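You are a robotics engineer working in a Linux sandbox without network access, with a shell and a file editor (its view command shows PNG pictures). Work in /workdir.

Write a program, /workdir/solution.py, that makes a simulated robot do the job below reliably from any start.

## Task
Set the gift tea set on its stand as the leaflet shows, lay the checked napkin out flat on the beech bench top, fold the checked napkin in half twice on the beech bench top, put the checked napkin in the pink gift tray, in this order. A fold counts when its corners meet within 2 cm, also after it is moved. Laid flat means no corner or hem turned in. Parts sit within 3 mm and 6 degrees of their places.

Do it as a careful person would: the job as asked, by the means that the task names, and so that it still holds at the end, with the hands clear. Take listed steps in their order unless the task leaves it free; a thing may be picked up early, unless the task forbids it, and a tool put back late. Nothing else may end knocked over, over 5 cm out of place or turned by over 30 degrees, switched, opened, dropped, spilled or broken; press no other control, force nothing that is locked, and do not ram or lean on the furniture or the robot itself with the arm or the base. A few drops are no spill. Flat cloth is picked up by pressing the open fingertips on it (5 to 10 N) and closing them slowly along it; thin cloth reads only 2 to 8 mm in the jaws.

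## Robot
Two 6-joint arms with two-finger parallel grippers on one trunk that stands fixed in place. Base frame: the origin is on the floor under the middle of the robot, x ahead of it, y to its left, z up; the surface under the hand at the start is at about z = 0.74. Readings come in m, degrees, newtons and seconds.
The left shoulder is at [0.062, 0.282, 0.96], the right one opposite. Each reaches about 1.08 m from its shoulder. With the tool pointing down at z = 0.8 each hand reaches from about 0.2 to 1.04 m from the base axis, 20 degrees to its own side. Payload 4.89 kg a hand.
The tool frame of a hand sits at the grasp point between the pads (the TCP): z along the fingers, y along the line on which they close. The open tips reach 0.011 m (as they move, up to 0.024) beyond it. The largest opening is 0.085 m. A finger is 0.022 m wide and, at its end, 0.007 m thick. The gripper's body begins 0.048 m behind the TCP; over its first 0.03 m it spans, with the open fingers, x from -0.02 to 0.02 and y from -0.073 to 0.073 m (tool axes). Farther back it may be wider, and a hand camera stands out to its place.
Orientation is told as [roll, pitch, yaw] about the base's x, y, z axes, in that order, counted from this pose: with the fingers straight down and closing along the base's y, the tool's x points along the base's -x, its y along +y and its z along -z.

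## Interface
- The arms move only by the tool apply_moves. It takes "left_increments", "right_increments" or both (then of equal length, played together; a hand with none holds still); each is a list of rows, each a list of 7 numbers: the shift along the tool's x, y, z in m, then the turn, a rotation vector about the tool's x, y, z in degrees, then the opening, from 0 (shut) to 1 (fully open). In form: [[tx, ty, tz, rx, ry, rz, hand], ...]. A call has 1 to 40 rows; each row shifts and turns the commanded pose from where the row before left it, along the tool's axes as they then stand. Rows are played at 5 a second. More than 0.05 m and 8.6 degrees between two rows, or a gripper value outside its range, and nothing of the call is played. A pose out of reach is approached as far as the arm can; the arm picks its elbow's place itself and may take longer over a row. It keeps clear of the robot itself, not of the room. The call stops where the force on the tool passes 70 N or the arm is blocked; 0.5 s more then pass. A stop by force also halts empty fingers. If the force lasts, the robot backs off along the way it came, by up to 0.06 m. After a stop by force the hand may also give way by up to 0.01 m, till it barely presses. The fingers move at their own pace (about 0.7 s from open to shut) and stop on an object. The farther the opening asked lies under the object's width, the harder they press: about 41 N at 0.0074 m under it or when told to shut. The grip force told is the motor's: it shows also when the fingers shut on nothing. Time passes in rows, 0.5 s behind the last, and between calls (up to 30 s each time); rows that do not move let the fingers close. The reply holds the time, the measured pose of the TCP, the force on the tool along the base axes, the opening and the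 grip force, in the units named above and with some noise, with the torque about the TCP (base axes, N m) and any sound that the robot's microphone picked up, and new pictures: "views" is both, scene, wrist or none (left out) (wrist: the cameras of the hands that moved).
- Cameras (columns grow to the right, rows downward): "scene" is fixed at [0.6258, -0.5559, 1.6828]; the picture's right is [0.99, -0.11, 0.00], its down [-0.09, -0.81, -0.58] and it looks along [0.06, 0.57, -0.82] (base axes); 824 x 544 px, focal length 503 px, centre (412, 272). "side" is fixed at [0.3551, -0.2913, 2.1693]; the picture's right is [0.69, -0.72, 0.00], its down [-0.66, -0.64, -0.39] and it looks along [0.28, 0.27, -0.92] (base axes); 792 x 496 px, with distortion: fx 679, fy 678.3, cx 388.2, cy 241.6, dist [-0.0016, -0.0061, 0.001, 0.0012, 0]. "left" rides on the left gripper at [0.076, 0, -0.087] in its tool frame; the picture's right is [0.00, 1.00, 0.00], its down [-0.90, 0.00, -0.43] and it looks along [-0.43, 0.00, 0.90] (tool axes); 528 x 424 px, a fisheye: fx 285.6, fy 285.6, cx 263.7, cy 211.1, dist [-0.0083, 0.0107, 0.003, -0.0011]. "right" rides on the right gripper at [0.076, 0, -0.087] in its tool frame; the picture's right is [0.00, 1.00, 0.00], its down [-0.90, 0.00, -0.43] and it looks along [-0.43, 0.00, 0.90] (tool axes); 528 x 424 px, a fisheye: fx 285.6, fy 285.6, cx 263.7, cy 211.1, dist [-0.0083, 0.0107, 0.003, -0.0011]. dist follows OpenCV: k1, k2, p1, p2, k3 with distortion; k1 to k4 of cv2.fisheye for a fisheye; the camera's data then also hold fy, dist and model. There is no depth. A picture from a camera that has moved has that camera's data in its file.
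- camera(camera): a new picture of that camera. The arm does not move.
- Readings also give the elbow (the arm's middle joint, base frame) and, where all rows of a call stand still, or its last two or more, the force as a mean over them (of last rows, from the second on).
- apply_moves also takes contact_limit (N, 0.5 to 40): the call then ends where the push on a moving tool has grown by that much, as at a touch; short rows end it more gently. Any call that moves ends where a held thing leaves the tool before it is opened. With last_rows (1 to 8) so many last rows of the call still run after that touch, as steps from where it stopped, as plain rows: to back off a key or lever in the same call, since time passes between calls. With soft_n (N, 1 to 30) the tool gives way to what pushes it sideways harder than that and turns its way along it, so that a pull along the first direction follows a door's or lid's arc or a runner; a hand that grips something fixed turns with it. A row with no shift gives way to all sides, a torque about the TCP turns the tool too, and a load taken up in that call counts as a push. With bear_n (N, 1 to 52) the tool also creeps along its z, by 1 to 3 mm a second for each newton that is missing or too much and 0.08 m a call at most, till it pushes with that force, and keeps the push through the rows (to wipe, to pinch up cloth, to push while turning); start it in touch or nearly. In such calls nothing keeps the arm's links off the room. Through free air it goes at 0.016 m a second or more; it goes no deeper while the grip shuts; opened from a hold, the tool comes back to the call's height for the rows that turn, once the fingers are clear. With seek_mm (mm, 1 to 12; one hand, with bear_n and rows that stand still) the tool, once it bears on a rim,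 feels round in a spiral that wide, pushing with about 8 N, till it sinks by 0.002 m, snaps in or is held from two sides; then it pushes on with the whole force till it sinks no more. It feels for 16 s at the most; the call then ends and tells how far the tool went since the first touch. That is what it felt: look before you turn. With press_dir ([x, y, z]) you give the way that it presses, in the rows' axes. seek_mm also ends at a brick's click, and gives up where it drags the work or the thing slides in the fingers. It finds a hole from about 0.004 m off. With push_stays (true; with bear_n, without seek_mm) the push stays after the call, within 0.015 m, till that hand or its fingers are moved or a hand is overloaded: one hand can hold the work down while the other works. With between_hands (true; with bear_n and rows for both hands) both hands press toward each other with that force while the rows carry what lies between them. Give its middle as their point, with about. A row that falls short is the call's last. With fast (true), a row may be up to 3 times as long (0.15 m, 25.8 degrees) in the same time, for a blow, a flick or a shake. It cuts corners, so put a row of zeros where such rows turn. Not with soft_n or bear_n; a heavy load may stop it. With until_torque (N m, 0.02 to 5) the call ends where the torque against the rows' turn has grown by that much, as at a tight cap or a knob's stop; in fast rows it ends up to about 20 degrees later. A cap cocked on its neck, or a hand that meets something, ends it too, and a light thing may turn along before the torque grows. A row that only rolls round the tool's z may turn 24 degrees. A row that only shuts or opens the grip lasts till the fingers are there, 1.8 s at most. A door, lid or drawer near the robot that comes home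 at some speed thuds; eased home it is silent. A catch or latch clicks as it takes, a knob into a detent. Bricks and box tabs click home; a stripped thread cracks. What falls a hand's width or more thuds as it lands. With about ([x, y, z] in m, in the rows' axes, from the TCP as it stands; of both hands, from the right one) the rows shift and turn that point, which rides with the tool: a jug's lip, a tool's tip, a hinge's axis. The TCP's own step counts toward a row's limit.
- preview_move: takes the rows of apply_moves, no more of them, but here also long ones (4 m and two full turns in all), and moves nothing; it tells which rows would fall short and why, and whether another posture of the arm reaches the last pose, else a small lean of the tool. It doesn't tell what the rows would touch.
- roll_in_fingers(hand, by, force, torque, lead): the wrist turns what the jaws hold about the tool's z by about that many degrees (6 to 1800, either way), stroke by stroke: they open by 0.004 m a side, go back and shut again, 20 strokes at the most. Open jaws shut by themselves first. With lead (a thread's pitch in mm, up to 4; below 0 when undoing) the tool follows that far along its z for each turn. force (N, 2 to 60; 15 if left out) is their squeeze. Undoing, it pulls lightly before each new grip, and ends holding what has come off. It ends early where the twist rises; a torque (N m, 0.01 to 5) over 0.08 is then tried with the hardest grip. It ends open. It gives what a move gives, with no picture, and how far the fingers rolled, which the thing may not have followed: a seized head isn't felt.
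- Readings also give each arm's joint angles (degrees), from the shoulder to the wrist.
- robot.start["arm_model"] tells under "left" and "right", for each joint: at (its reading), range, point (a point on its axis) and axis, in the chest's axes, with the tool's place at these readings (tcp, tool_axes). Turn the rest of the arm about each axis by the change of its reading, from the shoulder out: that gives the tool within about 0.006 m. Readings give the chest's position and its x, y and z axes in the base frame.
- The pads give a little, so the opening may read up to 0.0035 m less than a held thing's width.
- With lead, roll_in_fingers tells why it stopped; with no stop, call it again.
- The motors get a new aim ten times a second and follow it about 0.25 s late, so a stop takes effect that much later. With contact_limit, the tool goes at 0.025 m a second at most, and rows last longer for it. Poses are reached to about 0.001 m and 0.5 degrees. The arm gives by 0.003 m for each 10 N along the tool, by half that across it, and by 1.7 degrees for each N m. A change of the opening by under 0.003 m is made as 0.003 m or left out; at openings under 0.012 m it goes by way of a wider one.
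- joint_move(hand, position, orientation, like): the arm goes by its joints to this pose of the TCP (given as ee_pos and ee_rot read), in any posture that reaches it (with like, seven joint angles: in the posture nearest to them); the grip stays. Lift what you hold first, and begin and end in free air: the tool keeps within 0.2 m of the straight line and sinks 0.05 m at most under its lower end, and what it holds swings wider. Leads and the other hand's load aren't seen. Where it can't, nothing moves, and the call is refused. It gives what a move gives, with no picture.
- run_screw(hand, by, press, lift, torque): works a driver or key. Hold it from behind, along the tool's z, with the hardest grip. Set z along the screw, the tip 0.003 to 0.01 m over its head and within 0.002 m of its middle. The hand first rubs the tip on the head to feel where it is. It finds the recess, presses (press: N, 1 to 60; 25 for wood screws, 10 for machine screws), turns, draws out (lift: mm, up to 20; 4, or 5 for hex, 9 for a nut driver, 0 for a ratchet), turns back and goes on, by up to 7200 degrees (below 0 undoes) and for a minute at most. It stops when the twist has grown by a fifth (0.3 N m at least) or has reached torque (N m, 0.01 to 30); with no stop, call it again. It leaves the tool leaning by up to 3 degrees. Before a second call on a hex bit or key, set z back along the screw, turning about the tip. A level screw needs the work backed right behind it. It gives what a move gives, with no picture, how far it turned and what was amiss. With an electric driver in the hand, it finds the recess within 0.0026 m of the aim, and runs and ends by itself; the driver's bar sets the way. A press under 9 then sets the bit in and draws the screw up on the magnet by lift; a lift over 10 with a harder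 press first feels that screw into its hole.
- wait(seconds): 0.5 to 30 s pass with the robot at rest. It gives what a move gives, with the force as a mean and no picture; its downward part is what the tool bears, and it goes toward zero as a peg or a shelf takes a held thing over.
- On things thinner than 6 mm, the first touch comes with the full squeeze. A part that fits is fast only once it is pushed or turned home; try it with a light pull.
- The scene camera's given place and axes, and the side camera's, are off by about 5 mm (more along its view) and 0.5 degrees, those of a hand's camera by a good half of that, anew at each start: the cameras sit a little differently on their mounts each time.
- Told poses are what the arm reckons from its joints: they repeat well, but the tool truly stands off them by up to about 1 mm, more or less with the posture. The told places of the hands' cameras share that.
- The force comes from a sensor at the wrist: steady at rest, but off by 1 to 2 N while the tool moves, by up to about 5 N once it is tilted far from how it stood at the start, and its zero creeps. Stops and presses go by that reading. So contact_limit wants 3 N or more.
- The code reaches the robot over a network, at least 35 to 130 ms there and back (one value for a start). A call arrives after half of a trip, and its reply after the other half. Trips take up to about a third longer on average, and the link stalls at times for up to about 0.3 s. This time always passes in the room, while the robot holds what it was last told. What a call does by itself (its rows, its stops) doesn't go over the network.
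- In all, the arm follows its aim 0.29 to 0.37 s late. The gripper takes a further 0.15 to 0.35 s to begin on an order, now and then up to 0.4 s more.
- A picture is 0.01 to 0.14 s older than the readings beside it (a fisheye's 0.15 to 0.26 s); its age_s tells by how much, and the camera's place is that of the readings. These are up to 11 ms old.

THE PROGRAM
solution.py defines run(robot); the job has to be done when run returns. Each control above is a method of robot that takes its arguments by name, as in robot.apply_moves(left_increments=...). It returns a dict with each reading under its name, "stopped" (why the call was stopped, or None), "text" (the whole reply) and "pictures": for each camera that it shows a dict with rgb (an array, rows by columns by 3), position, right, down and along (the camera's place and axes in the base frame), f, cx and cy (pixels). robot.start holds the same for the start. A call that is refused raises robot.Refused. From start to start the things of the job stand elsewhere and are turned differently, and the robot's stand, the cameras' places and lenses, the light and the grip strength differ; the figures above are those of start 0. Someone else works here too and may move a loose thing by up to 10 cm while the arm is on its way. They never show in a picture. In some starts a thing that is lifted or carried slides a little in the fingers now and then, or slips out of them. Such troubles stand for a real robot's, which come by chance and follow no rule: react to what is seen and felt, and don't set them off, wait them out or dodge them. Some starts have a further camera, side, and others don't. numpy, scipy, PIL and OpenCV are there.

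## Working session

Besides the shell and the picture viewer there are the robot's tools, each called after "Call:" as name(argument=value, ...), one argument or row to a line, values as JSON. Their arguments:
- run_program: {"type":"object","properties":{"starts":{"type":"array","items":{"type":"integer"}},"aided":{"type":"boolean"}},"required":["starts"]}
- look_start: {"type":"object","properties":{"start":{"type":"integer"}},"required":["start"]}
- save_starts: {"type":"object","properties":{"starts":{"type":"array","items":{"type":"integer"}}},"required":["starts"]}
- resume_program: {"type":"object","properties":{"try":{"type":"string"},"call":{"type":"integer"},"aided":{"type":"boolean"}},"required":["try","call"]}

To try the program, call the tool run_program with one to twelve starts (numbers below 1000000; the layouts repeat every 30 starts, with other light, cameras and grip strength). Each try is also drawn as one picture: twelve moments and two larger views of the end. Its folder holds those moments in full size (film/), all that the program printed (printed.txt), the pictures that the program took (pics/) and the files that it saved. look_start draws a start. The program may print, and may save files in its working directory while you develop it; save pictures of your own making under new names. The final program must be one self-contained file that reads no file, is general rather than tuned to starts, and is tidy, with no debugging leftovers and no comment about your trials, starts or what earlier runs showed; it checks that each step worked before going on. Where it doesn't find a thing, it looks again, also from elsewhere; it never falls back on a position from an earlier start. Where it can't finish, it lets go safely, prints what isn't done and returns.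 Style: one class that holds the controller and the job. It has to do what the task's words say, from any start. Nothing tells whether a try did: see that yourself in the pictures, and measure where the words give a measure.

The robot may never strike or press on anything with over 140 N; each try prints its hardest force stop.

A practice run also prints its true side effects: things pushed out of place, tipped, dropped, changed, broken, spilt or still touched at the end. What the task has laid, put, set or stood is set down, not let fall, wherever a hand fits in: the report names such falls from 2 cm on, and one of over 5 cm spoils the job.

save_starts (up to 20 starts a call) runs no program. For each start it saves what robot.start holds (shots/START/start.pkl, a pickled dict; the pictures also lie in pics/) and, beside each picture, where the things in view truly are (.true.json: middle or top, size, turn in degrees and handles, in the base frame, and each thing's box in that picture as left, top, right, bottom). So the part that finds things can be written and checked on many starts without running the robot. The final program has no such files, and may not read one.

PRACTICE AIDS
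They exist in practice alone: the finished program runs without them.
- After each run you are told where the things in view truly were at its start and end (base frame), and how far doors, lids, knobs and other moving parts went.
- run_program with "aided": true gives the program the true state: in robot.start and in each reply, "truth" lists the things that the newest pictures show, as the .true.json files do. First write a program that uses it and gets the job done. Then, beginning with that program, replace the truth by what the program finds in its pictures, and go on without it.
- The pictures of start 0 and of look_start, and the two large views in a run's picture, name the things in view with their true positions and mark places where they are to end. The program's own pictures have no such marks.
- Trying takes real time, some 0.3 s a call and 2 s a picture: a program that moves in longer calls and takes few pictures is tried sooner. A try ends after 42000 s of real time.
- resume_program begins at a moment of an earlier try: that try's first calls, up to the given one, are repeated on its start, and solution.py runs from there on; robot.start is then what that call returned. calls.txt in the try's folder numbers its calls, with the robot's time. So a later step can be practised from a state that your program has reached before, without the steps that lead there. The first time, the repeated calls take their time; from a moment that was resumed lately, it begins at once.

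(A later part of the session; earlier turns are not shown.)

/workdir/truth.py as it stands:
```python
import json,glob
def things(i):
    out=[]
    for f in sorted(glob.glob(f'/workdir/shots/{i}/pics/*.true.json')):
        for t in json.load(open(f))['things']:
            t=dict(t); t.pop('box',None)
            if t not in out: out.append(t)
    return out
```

```bash
cd /workdir; python3 -c "
from truth import *
for i in [0,1,2,3,4,7,8,15,19,22]:
    T=things(i)
    print(i)
    for t in T:
        if t['name'] in ('tea set leaflet','beech bench top','pink gift tray','board of tea things','checked napkin'): print('  ',t)
"
```

```text
0
   {'name': 'checked napkin', 'centre': [0.654, 0.094, 0.761], 'corners': [[0.559, 0.181, 0.741], [0.596, 0.009, 0.741], [0.765, 0.105, 0.741], [0.734, 0.197, 0.753]], 'top_z': 0.804, 'own_corners': [[0.59, 0.073, 0.74], [0.684, 0.013, 0.745], [0.765, 0.105, 0.741], [0.559, 0.181, 0.741]], 'lies_open': 0.34}
   {'name': 'beech bench top', 'top': [0.83, 0.245, 0.74], 'size': [1.25, 0.78], 'yaw': -90.0}
   {'name': 'pink gift tray', 'centre': [0.625, -0.258, 0.751], 'size': [0.22, 0.22, 0.022], 'yaw': -87.0, 'tilt': 0, 'foot_top_z': [0.74, 0.762]}
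   {'name': 'board of tea things', 'centre': [0.72, 0.345, 0.746], 'size': [0.23, 0.14, 0.013], 'yaw': -90.0, 'tilt': 0, 'foot_top_z': [0.74, 0.753]}
1
   {'name': 'checked napkin', 'centre': [0.656, -0.067, 0.753], 'corners': [[0.538, 0.009, 0.741], [0.623, -0.168, 0.742], [0.735, -0.103, 0.742], [0.703, 0.038, 0.745]], 'top_z': 0.787, 'own_corners': [[0.593, -0.111, 0.744], [0.735, -0.103, 0.742], [0.752, -0.059, 0.741], [0.538, 0.009, 0.741]], 'lies_open': 0.37}
   {'name': 'beech bench top', 'top': [0.83, 0.145, 0.74], 'size': [1.25, 0.78], 'yaw': -90.0}
   {'name': 'pink gift tray', 'centre': [0.632, -0.305, 0.751], 'size': [0.22, 0.22, 0.022], 'yaw': -58.0, 'tilt': 0, 'foot_top_z': [0.74, 0.762]}
2
   {'name': 'checked napkin', 'centre': [0.611, -0.058, 0.757], 'corners': [[0.518, 0.034, 0.741], [0.56, -0.14, 0.75], [0.717, -0.043, 0.741], [0.684, 0.033, 0.742]], 'top_z': 0.794, 'own_corners': [[0.561, -0.061, 0.741], [0.651, -0.089, 0.741], [0.717, -0.043, 0.741], [0.518, 0.034, 0.741]], 'lies_open': 0.31}
   {'name': 'beech bench top', 'top': [0.68, 0.145, 0.74], 'size': [1.25, 0.78], 'yaw': -90.0}
   {'name': 'board of tea things', 'centre': [0.578, 0.248, 0.746], 'size': [0.23, 0.14, 0.013], 'yaw': -86.0, 'tilt': 0, 'foot_top_z': [0.74, 0.753]}
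   {'name': 'pink gift tray', 'centre': [0.445, -0.334, 0.751], 'size': [0.22, 0.22, 0.022], 'yaw': -85.0, 'tilt': 0, 'foot_top_z': [0.74, 0.762]}
   {'name': 'tea set leaflet', 'centre': [0.867, 0.093, 0.873], 'size': [0.42, 0.193, 0.265], 'yaw': -80.0, 'tilt': 0, 'foot_top_z': [0.74, 1.005]}
3
   {'name': 'checked napkin', 'centre': [0.624, 0.056, 0.756], 'corners': [[0.557, 0.153, 0.741], [0.563, -0.021, 0.741], [0.733, 0.07, 0.741], [0.704, 0.133, 0.747]], 'top_z': 0.799, 'own_corners': [[0.549, 0.047, 0.741], [0.661, -0.007, 0.741], [0.733, 0.07, 0.741], [0.557, 0.153, 0.741]], 'lies_open': 0.28}
   {'name': 'beech bench top', 'top': [0.73, 0.195, 0.74], 'size': [1.25, 0.78], 'yaw': -90.0}
   {'name': 'board of tea things', 'centre': [0.62, 0.295, 0.746], 'size': [0.23, 0.14, 0.013], 'yaw': -90.0, 'tilt': 0, 'foot_top_z': [0.74, 0.753]}
   {'name': 'pink gift tray', 'centre': [0.536, -0.187, 0.751], 'size': [0.22, 0.22, 0.022], 'yaw': -66.0, 'tilt': 0, 'foot_top_z': [0.74, 0.762]}
   {'name': 'tea set leaflet', 'centre': [0.948, 0.191, 0.873], 'size': [0.42, 0.193, 0.265], 'yaw': -86.0, 'tilt': 0, 'foot_top_z': [0.74, 1.005]}
4
   {'name': 'checked napkin', 'centre': [0.71, 0.069, 0.756], 'corners': [[0.634, 0.165, 0.741], [0.634, -0.021, 0.743], [0.804, 0.054, 0.751], [0.785, 0.163, 0.752]], 'top_z': 0.798, 'own_corners': [[0.611, 0.043, 0.744], [0.758, 0.027, 0.744], [0.8, 0.046, 0.741], [0.634, 0.165, 0.741]], 'lies_open': 0.32}
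   {'name': 'beech bench top', 'top': [0.78, 0.245, 0.74], 'size': [1.25, 0.78], 'yaw': -90.0}
   {'name': 'pink gift tray', 'centre': [0.562, -0.121, 0.751], 'size': [0.22, 0.22, 0.022], 'yaw': -101.0, 'tilt': 0, 'foot_top_z': [0.74, 0.762]}
   {'name': 'board of tea things', 'centre': [0.67, 0.345, 0.746], 'size': [0.23, 0.14, 0.013], 'yaw': -90.0, 'tilt': 0, 'foot_top_z': [0.74, 0.753]}
   {'name': 'tea set leaflet', 'centre': [0.989, 0.289, 0.873], 'size': [0.42, 0.193, 0.265], 'yaw': -100.0, 'tilt': 0, 'foot_top_z': [0.74, 1.005]}
7
   {'name': 'checked napkin', 'centre': [0.661, 0.104, 0.758], 'corners': [[0.572, 0.182, 0.741], [0.616, 0.011, 0.767], [0.716, 0.054, 0.741], [0.727, 0.201, 0.747]], 'top_z': 0.802, 'own_corners': [[0.612, 0.091, 0.743], [0.716, 0.054, 0.741], [0.759, 0.141, 0.741], [0.572, 0.182, 0.741]], 'lies_open': 0.27}
   {'name': 'beech bench top', 'top': [0.83, 0.295, 0.74], 'size': [1.25, 0.78], 'yaw': -90.0}
   {'name': 'pink gift tray', 'centre': [0.655, -0.167, 0.751], 'size': [0.22, 0.22, 0.022], 'yaw': -84.0, 'tilt': 0, 'foot_top_z': [0.74, 0.762]}
   {'name': 'board of tea things', 'centre': [0.72, 0.395, 0.746], 'size': [0.23, 0.14, 0.013], 'yaw': -90.0, 'tilt': 0, 'foot_top_z': [0.74, 0.753]}
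8
   {'name': 'checked napkin', 'centre': [0.615, 0.037, 0.76], 'corners': [[0.566, 0.134, 0.741], [0.555, -0.044, 0.744], [0.72, 0.058, 0.741], [0.698, 0.11, 0.741]], 'top_z': 0.805, 'own_corners': [[0.546, 0.025, 0.741], [0.652, -0.023, 0.763], [0.72, 0.058, 0.741], [0.566, 0.134, 0.741]], 'lies_open': 0.24}
   {'name': 'beech bench top', 'top': [0.78, 0.245, 0.74], 'size': [1.25, 0.78], 'yaw': -90.0}
   {'name': 'pink gift tray', 'centre': [0.541, -0.208, 0.751], 'size': [0.22, 0.22, 0.022], 'yaw': -109.0, 'tilt': 0, 'foot_top_z': [0.74, 0.762]}
   {'name': 'board of tea things', 'centre': [0.67, 0.345, 0.746], 'size': [0.23, 0.14, 0.013], 'yaw': -90.0, 'tilt': 0, 'foot_top_z': [0.74, 0.753]}
15
   {'name': 'checked napkin', 'centre': [0.625, -0.093, 0.755], 'corners': [[0.54, 0.019, 0.741], [0.556, -0.17, 0.749], [0.736, -0.09, 0.741], [0.688, 0.008, 0.762]], 'top_z': 0.796, 'own_corners': [[0.579, -0.101, 0.742], [0.667, -0.13, 0.741], [0.736, -0.09, 0.741], [0.54, 0.019, 0.741]], 'lies_open': 0.35}
   {'name': 'beech bench top', 'top': [0.73, 0.145, 0.74], 'size': [1.25, 0.78], 'yaw': -90.0}
   {'name': 'pink gift tray', 'centre': [0.552, -0.304, 0.751], 'size': [0.22, 0.22, 0.022], 'yaw': -98.0, 'tilt': 0, 'foot_top_z': [0.74, 0.762]}
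   {'name': 'board of tea things', 'centre': [0.62, 0.245, 0.746], 'size': [0.23, 0.14, 0.013], 'yaw': -90.0, 'tilt': 0, 'foot_top_z': [0.74, 0.753]}
   {'name': 'tea set leaflet', 'centre': [0.905, 0.17, 0.873], 'size': [0.42, 0.193, 0.265], 'yaw': -69.0, 'tilt': 0, 'foot_top_z': [0.74, 1.005]}
19
   {'name': 'checked napkin', 'centre': [0.527, -0.059, 0.76], 'corners': [[0.446, 0.038, 0.741], [0.472, -0.139, 0.767], [0.639, -0.041, 0.741], [0.607, 0.021, 0.741]], 'top_z': 0.8, 'own_corners': [[0.471, -0.066, 0.741], [0.57, -0.075, 0.741], [0.639, -0.041, 0.741], [0.446, 0.038, 0.741]], 'lies_open': 0.28}
   {'name': 'beech bench top', 'top': [0.68, 0.095, 0.74], 'size': [1.25, 0.78], 'yaw': -90.0}
   {'name': 'board of tea things', 'centre': [0.57, 0.195, 0.746], 'size': [0.23, 0.14, 0.013], 'yaw': -90.0, 'tilt': 0, 'foot_top_z': [0.74, 0.753]}
   {'name': 'tea set leaflet', 'centre': [0.872, 0.0, 0.873], 'size': [0.42, 0.193, 0.265], 'yaw': -104.0, 'tilt': 0, 'foot_top_z': [0.74, 1.005]}
   {'name': 'pink gift tray', 'centre': [0.482, -0.384, 0.751], 'size': [0.22, 0.22, 0.022], 'yaw': -82.0, 'tilt': 0, 'foot_top_z': [0.74, 0.762]}
22
   {'name': 'checked napkin', 'centre': [0.54, -0.134, 0.76], 'corners': [[0.464, -0.216, 0.741], [0.617, -0.162, 0.741], [0.632, -0.061, 0.767], [0.476, -0.044, 0.741]], 'top_z': 0.802, 'own_corners': [[0.451, -0.153, 0.746], [0.564, -0.163, 0.748], [0.617, -0.162, 0.741], [0.476, -0.044, 0.741]], 'lies_open': 0.26}
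   {'name': 'beech bench top', 'top': [0.68, 0.095, 0.74], 'size': [1.25, 0.78], 'yaw': -90.0}
   {'name': 'board of tea things', 'centre': [0.561, 0.196, 0.746], 'size': [0.23, 0.14, 0.013], 'yaw': -86.0, 'tilt': 0, 'foot_top_z': [0.74, 0.753]}
   {'name': 'pink gift tray', 'centre': [0.445, -0.364, 0.751], 'size': [0.22, 0.22, 0.022], 'yaw': -109.0, 'tilt': 0, 'foot_top_z': [0.74, 0.762]}
   {'name': 'tea set leaflet', 'centre': [0.874, 0.099, 0.873], 'size': [0.42, 0.193, 0.265], 'yaw': -89.0, 'tilt': 0, 'foot_top_z': [0.74, 1.005]}
```

Call:
look_start(
  start=6,
)

```text
time_s: 0.0
left_ee_pos: [0.5514, 0.2549, 1.07]
left_ee_rot: [0.0, 0.0, 0.0]
left_contact_force: [0.0, 0.0, 0.0]
left_ft_torque: [0.0, 0.0, 0.0]
left_opening: 0.0852
left_gripper_force: 0.0
left_joint angles: [3.6, 2.1, 0.0, 98.6, 100.7, 90.0, 3.6]
left_elbow: [0.0751, 0.4121, 1.3849]
right_ee_pos: [0.5852, -0.2125, 1.0473]
right_ee_rot: [0.0, 0.0, 0.0]
right_contact_force: [0.0, 0.0, 0.0]
right_ft_torque: [0.0, 0.0, 0.0]
right_opening: 0.0852
right_gripper_force: 0.1
right_joint angles: [7.8, 9.1, 0.0, 94.3, 103.3, 90.0, 7.8]
right_elbow: [0.1252, -0.404, 1.38]
chest position: [-0.0, 0.0, 0.9599]
chest axes: [[1.0, 0.0, 0.0], [0.0, 1.0, 0.0], [0.0, 0.0, 1.0]]
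pictures: runs/003_start6/pics/000_scene.png, runs/003_start6/pics/000_right.png, runs/003_start6/pics/000_left.png, runs/003_start6/pics/000_side.png
```

```bash
cd /workdir; mkdir -p dev; cat > dev/base.py <<'E'
import numpy as np, cv2, time, pickle
from scipy.spatial.transform import Rotation as Rot
R0 = np.diag([-1.0, 1.0, -1.0])
def rpy(r=0,p=0,y=0): return Rot.from_euler('xyz',[r,p,y],degrees=True).as_matrix()@R0
class Base:
    def __init__(s, robot):
        s.r=robot; s.last=robot.start
        s.grip={h: min(1.0,s.last[h+'_opening']/0.085) for h in ('left','right')}
        s.n=0
    def pose(s,h):
        return np.array(s.last[h+'_ee_pos'],float), rpy(*s.last[h+'_ee_rot'])
    def rows(s,h,way,step=0.045,turn=8.0):
        p,R=s.pose(h); rows=[]; g=s.grip[h]
        for w in way:
            p1=p if w[0] is None else np.array(w[0],float); R1=R if w[1] is None else w[1]
            g1=g if len(w)<3 or w[2] is None else w[2]
            rv=Rot.from_matrix(R.T@R1).as_rotvec()
            n=max(1,int(np.ceil(np.linalg.norm(p1-p)/step)),int(np.ceil(np.degrees(np.linalg.norm(rv))/turn)))
            if len(w)>3: n=max(n,w[3])
            Rk=R
            for k in range(n):
                rows.append([*(Rk.T@((p1-p)/n)),*np.degrees(rv/n),float(g+(g1-g)*(k+1)/n)])
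                Rk=Rk@Rot.from_rotvec(rv/n).as_matrix()
            p,R,g=p1,R1,g1
        return [[float(x) for x in r] for r in rows],g
    def go(s,h,way,views=None,step=0.045,turn=8.0,**kw):
        rows,g=s.rows(h,way,step,turn)
        for i in range(0,len(rows),40):
            a=dict(kw); a[h+'_increments']=rows[i:i+40]
            if views and i+40>=len(rows): a['views']=views
            s.last=s.r.apply_moves(**a)
            if s.last['stopped']: print('stopped',s.last['stopped']); break
        s.grip[h]=g
        return s.last
    def pic(s,c):
        r=s.r.camera(camera=c); s.lastcam=r
        return r['pictures'][c]
    def thing(s,name,src=None):
        return [t for t in (src or s.r.start)['truth'] if t['name']==name]
E
cat > dev/e1.py <<'E'
def run(robot):
    b=Base(robot)
    print(type(robot.start['truth']), str(robot.start['truth'])[:600])
    T=robot.start['truth']
    t0=time.time()
    b.go('left',[([0.70,0.30,1.02],rpy(0,-35,0))]); print(b.last['text'],time.time()-t0)
    p=b.pic('left'); print(b.lastcam.keys(), b.lastcam['text'],time.time()-t0)
    b.go('left',[([0.80,0.15,0.92],rpy(0,-35,0))]); b.pic('left')
    b.go('left',[([0.80,0.30,0.92],rpy(0,-35,0))]); b.pic('left')
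    b.go('left',[([0.67,0.306,0.85],rpy(0,0,0))]); b.pic('left')
    b.go('left',[([0.67,0.306,0.82],rpy(0,0,0))]); b.pic('left')
    b.go('left',[([0.584,0.267,0.81],rpy(0,0,0))]); b.pic('left')
    b.go('left',[([0.47,0.228,0.85],rpy(0,0,0))]); b.pic('left')
    print(b.last['text'],time.time()-t0)
E
cat dev/base.py dev/e1.py > solution.py; python3 -c "
from truth import *
print([t for t in things(6) if 'leaf' in t['name']])"
```

```text
[]
```

Call:
run_program(
  starts=[6],
  aided=true,
)

```text
start 6: the program ran to its end; ended at 11 s after 14 calls; force stops 0; side effects: none; picture: runs/004_start6/film.png
truly, at the start (base frame, m): tea set stand middle [0.449, 0.228, 0.747], turned -83.0 degrees; gift teapot middle [0.669, 0.306, 0.777], turned 25.0 degrees; coiled teapot lid middle [0.652, 0.243, 0.759], turned -90.0 degrees; gift teacup middle [0.679, 0.387, 0.764], turned 22.0 degrees; gift teacup middle [0.612, 0.398, 0.764], turned 37.0 degrees; gift teacup middle [0.584, 0.267, 0.764], turned -90.0 degrees; gift teacup middle [0.676, 0.182, 0.764], turned 152.0 degrees; checked napkin middle [0.623, 0.036, 0.759], its own corners [[0.548, 0.037, 0.741], [0.649, -0.01, 0.748], [0.777, 0.048, 0.741], [0.561, 0.136, 0.741]], 32% lying open; beech bench top top [0.73, 0.195, 0.74], turned -90.0 degrees; tray top [0.484, -0.244, 0.744], turned -76.0 degrees; pink gift tray middle [0.484, -0.244, 0.751], turned -76.0 degrees; board of tea things middle [0.62, 0.295, 0.746], turned -90.0 degrees
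truly, at the end (base frame, m): tea set stand middle [0.449, 0.228, 0.747], turned -83.0 degrees; gift teapot middle [0.609, 0.317, 0.777], turned 22.0 degrees; coiled teapot lid middle [0.652, 0.243, 0.759], turned -90.0 degrees; gift teacup middle [0.679, 0.387, 0.764], turned 22.0 degrees; gift teacup middle [0.612, 0.398, 0.764], turned 38.0 degrees; gift teacup middle [0.584, 0.267, 0.764], turned -90.0 degrees; gift teacup middle [0.676, 0.182, 0.764], turned 152.0 degrees; checked napkin middle [0.623, 0.036, 0.759], its own corners [[0.548, 0.037, 0.741], [0.649, -0.01, 0.748], [0.777, 0.048, 0.741], [0.561, 0.136, 0.741]], 32% lying open; beech bench top top [0.73, 0.195, 0.74], turned -90.0 degrees; tray top [0.484, -0.244, 0.744], turned -76.0 degrees; board of tea things middle [0.62, 0.295, 0.746], turned -90.0 degrees; pink gift tray middle [0.484, -0.244, 0.751], turned -76.0 degrees
<class 'list'> [{'name': 'tea set stand', 'centre': [0.449, 0.228, 0.747], 'size': [0.2, 0.116, 0.014], 'yaw': -83.0, 'tilt': 0, 'foot_top_z': [0.74, 0.754]}, {'name': 'gift teapot', 'centre': [0.669, 0.306, 0.777], 'size': [0.069, 0.037, 0.047], 'yaw': 25.0, 'tilt': 0, 'foot_top_z': [0.753, 0.8]}, {'name': 'coiled teapot lid', 'centre': [0.652, 0.243, 0.759], 'size': [0.023, 0.023, 0.026], 'yaw': -90.0, 'tilt': 0, 'foot_top_z': [0.746, 0.772]}, {'name': 'gift teacup', 'centre': [0.679, 0.387, 0.764], 'size': [0.033, 0.03, 0.023], 'yaw': 22.0, 'tilt': 0, 'foot_top_z': [0.753, 0.776]}, {'name': 'gift teacup',
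time_s: 1.7
left_ee_pos: [0.6992, 0.3, 1.0206]
left_ee_rot: [-0.1, -34.9, 0.0]
left_contact_force: [-0.3, -1.6, 0.3]
left_ft_torque: [0.18, -0.04, 0.15]
left_opening: 0.0852
left_gripper_force: 0.0
left_joint angles: [-1.6, 11.7, 0.0, 111.4, 158.0, 89.0, -1.3]
left_elbow: [0.147, 0.415, 1.3759]
right_ee_pos: [0.5852, -0.2125, 1.0474]
right_ee_rot: [0.0, 0.0, 0.0]
right_contact_force: [-0.1, 0.6, 0.1]
right_ft_torque: [-0.1, -0.01, 0.0]
right_opening: 0.0852
right_gripper_force: 0.1
right_joint angles: [7.8, 9.0, 0.0, 94.3, 103.3, 90.0, 7.8]
right_elbow: [0.1252, -0.404, 1.38]
left joints allow a turn about the tool's z of: [170.0, -170.0]
chest position: [-0.0, 0.0, 0.9599]
chest axes: [[1.0, 0.0, 0.0], [0.0, 1.0, 0.0], [0.0, 0.0, 1.0]] 0.9958112239837646
dict_keys(['stopped', 'text', 'taken', 'truth', 'pictures']) taken 1.6901390552520752
time_s: 11.2
left_ee_pos: [0.47, 0.2277, 0.8497]
left_ee_rot: [0.1, -0.2, 0.0]
left_contact_force: [0.0, -0.1, -0.4]
left_ft_torque: [0.02, 0.01, -0.02]
left_opening: 0.0852
left_gripper_force: 0.1
left_joint angles: [8.0, 9.0, 0.0, 128.4, 137.6, 90.2, 8.0]
left_elbow: [0.125, 0.4041, 1.3799]
right_ee_pos: [0.5851, -0.2124, 1.0472]
right_ee_rot: [0.0, 0.0, 0.0]
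right_contact_force: [0.2, 0.2, 0.3]
right_ft_torque: [-0.03, 0.03, 0.0]
right_opening: 0.0852
right_gripper_force: 0.0
right_joint angles: [7.8, 9.1, 0.0, 94.2, 103.3, 90.0, 7.8]
right_elbow: [0.1252, -0.404, 1.38]
left joints allow a turn about the tool's z of: [180.0, -160.0]
chest position: [-0.0, 0.0, 0.9599]
chest axes: [[1.0, 0.0001, 0.0], [-0.0001, 1.0, -0.0001], [0.0, 0.0001, 1.0]] 11.867384910583496
```

```bash
cd /workdir; ls -R runs/004_start6 | head -60; cat runs/004_start6/calls.txt | cut -c1-200; cat > mont.py <<'E'
import sys
from PIL import Image
out,cols,scale=sys.argv[1],int(sys.argv[2]),float(sys.argv[3])
ims=[Image.open(f).convert('RGB') for f in sys.argv[4:]]
ims=[i.resize((int(i.width*scale),int(i.height*scale)),Image.LANCZOS) for i in ims]
w=max(i.width for i in ims);h=max(i.height for i in ims)
W=Image.new('RGB',(w*cols,h*((len(ims)+cols-1)//cols)))
for k,i in enumerate(ims): W.paste(i,((k%cols)*w,(k//cols)*h))
W.save(out)
E

```

```text
runs/004_start6:
calls.txt
film
film.png
pics
printed.txt
solution.py

runs/004_start6/film:
00_0s.png
01_0s.png
02_5s.png
03_5s.png
04_5s.png
05_5s.png
06_11s.png
07_11s.png
08_11s.png
09_11s.png
10_11s.png
11_11s.png

runs/004_start6/pics:
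000_left.json
000_left.png
000_right.json
000_right.png
000_scene.json
000_scene.png
000_side.json
000_side.png
002_left.json
002_left.png
004_left.json
004_left.png
007_left.json
007_left.png
009_left.json
009_left.png
011_left.json
011_left.png
013_left.json
013_left.png
016_left.json
016_left.png
1 1.7 s apply_moves
2 1.8 s camera
3 3.7 s apply_moves
4 3.8 s camera
5 5.3 s apply_moves
6 5.4 s camera
7 7.1 s apply_moves
8 7.2 s camera
9 8.1 s apply_moves
10 8.2 s camera
11 9.7 s apply_moves
12 9.8 s camera
13 11.2 s apply_moves
14 11.3 s camera
```

```bash
cd /workdir; P=runs/004_start6/pics; python3 mont.py v/a.png 2 1.6 $P/002_left.png $P/004_left.png $P/007_left.png $P/009_left.png; python3 mont.py v/b.png 2 1.6 $P/011_left.png $P/013_left.png $P/016_left.png
```

```text
(no output)
```

View /workdir/v/a.png

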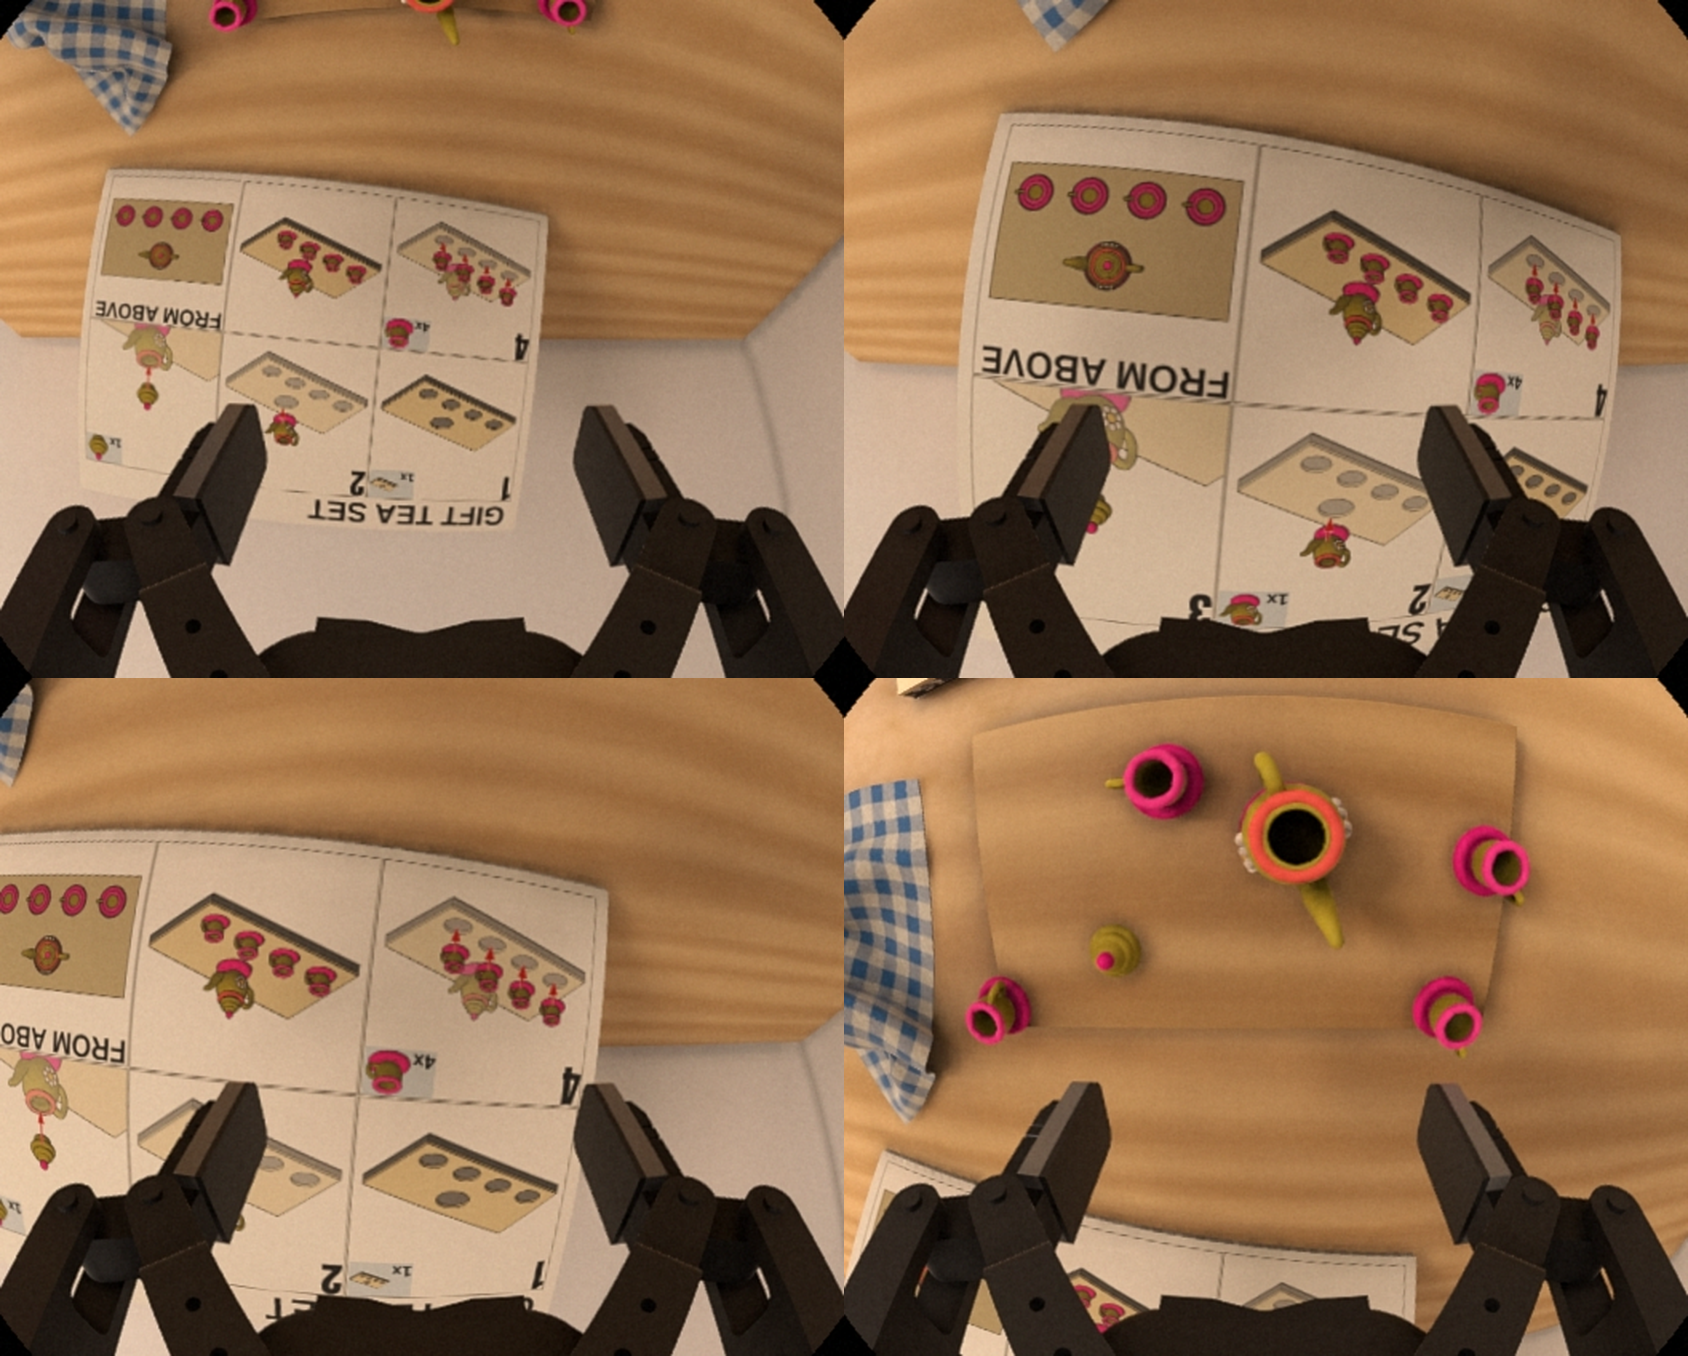

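View /workdir/v/b.png

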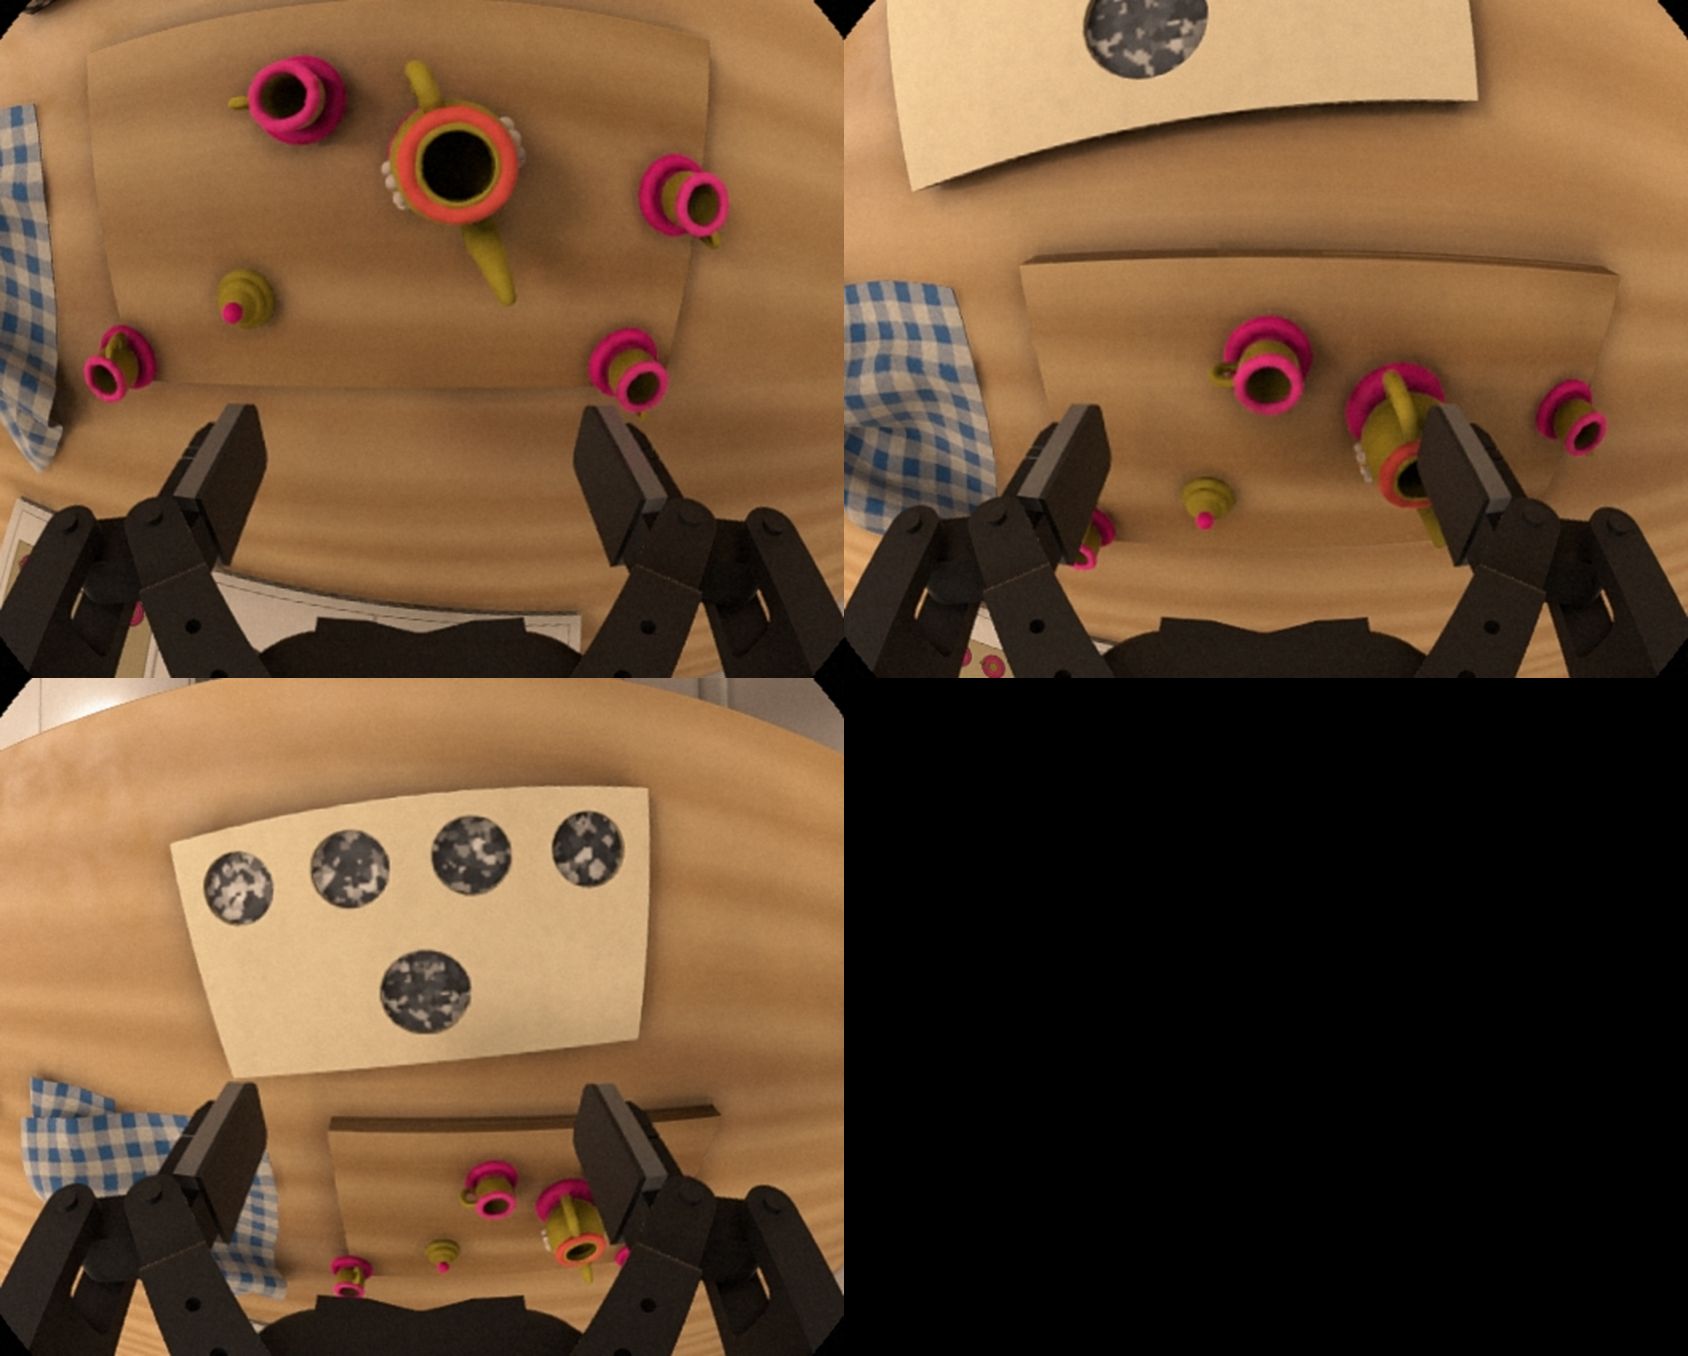

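```bash
cd /workdir; cat > dev/e2.py <<'E'
def run(robot):
    b=Base(robot)
    t0=time.time()
    for g in [1.0,0.8,0.6,0.45,0.3,0.15,0.0]:
        b.go('right',[([0.72,-0.25,0.775],rpy(),g),(None,None,g,3)])
        b.go('right',[([0.72,-0.25,0.74],rpy(),g)],step=0.002,contact_limit=3)
        r=robot.wait(seconds=0.5); b.last=r
        print(g,r['right_opening'],r['right_ee_pos'],r['right_contact_force'],r['time_s'],time.time()-t0)
        b.go('right',[([0.72,-0.25,0.775],rpy(),g)])
        b.pic('right')
    b.go('right',[([0.6,-0.25,0.95],rpy(),1.0)])
    T=robot.start['truth']
    def at(name,k=0):
        r=robot.camera(camera='scene'); return np.array([t for t in r['truth'] if t['name']==name][k]['centre'])
    def view(target,dist,elev,az):
        # camera looks at target from given elevation, heading az
        R=rpy(0,-(90-elev-25.5),az)
        along=R@np.array([-0.4318,0,0.902]); cam=np.array(target)-along*dist
        p=cam-R@np.array([0.076,0,-0.087])
        return p,R
    pot=at('gift teapot'); print(pot)
    b.go('left',[([0.55,0.3,0.92],rpy(),1.0)])
    for tgt,el,az in [(pot,64,0),(pot,45,0),(pot,45,-65),(pot,35,-65)]:
        p,R=view(tgt+[0,0,0.0],0.17,el,az); print(p)
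        b.go('left',[(p,R,1.0)]); b.pic('left')
    print(time.time()-t0)
E
cat dev/base.py dev/e2.py > solution.py
```

```text
(no output)
```

Call:
run_program(
  starts=[6],
  aided=true,
)

```text
start 6: the program ran to its end; ended at 55 s after 46 calls; force stops 0; side effects: none; picture: runs/005_start6/film.png
truly, at the start (base frame, m): tea set stand middle [0.449, 0.228, 0.747], turned -83.0 degrees; gift teapot middle [0.669, 0.306, 0.777], turned 25.0 degrees; coiled teapot lid middle [0.652, 0.243, 0.759], turned -90.0 degrees; gift teacup middle [0.679, 0.387, 0.764], turned 22.0 degrees; gift teacup middle [0.612, 0.398, 0.764], turned 37.0 degrees; gift teacup middle [0.584, 0.267, 0.764], turned -90.0 degrees; gift teacup middle [0.676, 0.182, 0.764], turned 152.0 degrees; checked napkin middle [0.623, 0.036, 0.759], its own corners [[0.548, 0.037, 0.741], [0.649, -0.01, 0.748], [0.777, 0.048, 0.741], [0.561, 0.136, 0.741]], 32% lying open; beech bench top top [0.73, 0.195, 0.74], turned -90.0 degrees; tray top [0.484, -0.244, 0.744], turned -76.0 degrees; pink gift tray middle [0.484, -0.244, 0.751], turned -76.0 degrees; board of tea things middle [0.62, 0.295, 0.746], turned -90.0 degrees
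truly, at the end (base frame, m): tea set stand middle [0.449, 0.228, 0.747], turned -83.0 degrees; gift teapot middle [0.669, 0.306, 0.777], turned 25.0 degrees; coiled teapot lid middle [0.652, 0.243, 0.759], turned -90.0 degrees; gift teacup middle [0.679, 0.387, 0.764], turned 22.0 degrees; gift teacup middle [0.612, 0.398, 0.764], turned 37.0 degrees; gift teacup middle [0.584, 0.267, 0.764], turned -90.0 degrees; gift teacup middle [0.676, 0.182, 0.764], turned 152.0 degrees; checked napkin middle [0.623, 0.036, 0.759], its own corners [[0.548, 0.037, 0.741], [0.649, -0.01, 0.748], [0.777, 0.048, 0.741], [0.561, 0.136, 0.741]], 32% lying open; beech bench top top [0.73, 0.195, 0.74], turned -90.0 degrees; tray top [0.484, -0.244, 0.744], turned -76.0 degrees; board of tea things middle [0.62, 0.295, 0.746], turned -90.0 degrees; pink gift tray middle [0.484, -0.244, 0.751], turned -76.0 degrees; tea set leaflet middle [0.94, 0.195, 0.873], turned -101.0 degrees
stopped stopped in row 15 (right hand): the force on the tool changed by as much as was asked; the commanded pose now lies on the row's line, as far along as the tool got
1.0 0.0852 [0.7201, -0.25, 0.7507] [0.8, 0.3, 1.0] 7.4 4.267869710922241
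stopped stopped in row 12 (right hand): the force on the tool changed by as much as was asked; the commanded pose now lies on the row's line, as far along as the tool got
0.8 0.0684 [0.7206, -0.2495, 0.7566] [-0.4, 0.4, 0.6] 14.0 8.809640169143677
stopped stopped in row 10 (right hand): the force on the tool changed by as much as was asked; the commanded pose now lies on the row's line, as far along as the tool got
0.6 0.0512 [0.7204, -0.2498, 0.7606] [-0.2, 0.3, 0.4] 20.1 12.913636207580566
stopped stopped in row 9 (right hand): the force on the tool changed by as much as was asked; the commanded pose now lies on the row's line, as far along as the tool got
0.45 0.0384 [0.7202, -0.25, 0.7627] [0.2, 0.1, 0.6] 26.1 16.957074642181396
stopped stopped in row 8 (right hand): the force on the tool changed by as much as was asked; the commanded pose now lies on the row's line, as far along as the tool got
0.3 0.0252 [0.72, -0.2502, 0.7637] [0.1, 0.1, -0.1] 31.9 20.88305902481079
stopped stopped in row 8 (right hand): the force on the tool changed by as much as was asked; the commanded pose now lies on the row's line, as far along as the tool got
0.15 0.0123 [0.72, -0.2501, 0.7642] [0.8, 0.3, 0.9] 38.0 25.087014198303223
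stopped stopped in row 8 (right hand): the force on the tool changed by as much as was asked; the commanded pose now lies on the row's line, as far along as the tool got
0.0 0.0 [0.7202, -0.2499, 0.7638] [0.3, 0.0, 0.4] 44.2 29.75969624519348
[0.669 0.306 0.777]
[0.67101498 0.306      0.84336011]
[0.64930046 0.306      0.84040073]
[0.66067462 0.32385384 0.84040073]
[0.65614832 0.33356053 0.83601674]
40.61890625953674
```

```bash
cd /workdir; P=runs/005_start6/pics; ls $P | grep png | tr '\n' ' '; python3 mont.py v/a.png 2 1.6 $(ls $P/*_left.png | tail -4); python3 mont.py v/b.png 4 0.75 $(ls $P/*_right.png | tail -7)
```

```text
000_left.png 000_right.png 000_scene.png 000_side.png 006_right.png 012_right.png 018_right.png 024_right.png 030_right.png 036_right.png 042_right.png 044_scene.png 047_left.png 049_left.png 052_left.png 054_left.png 
```

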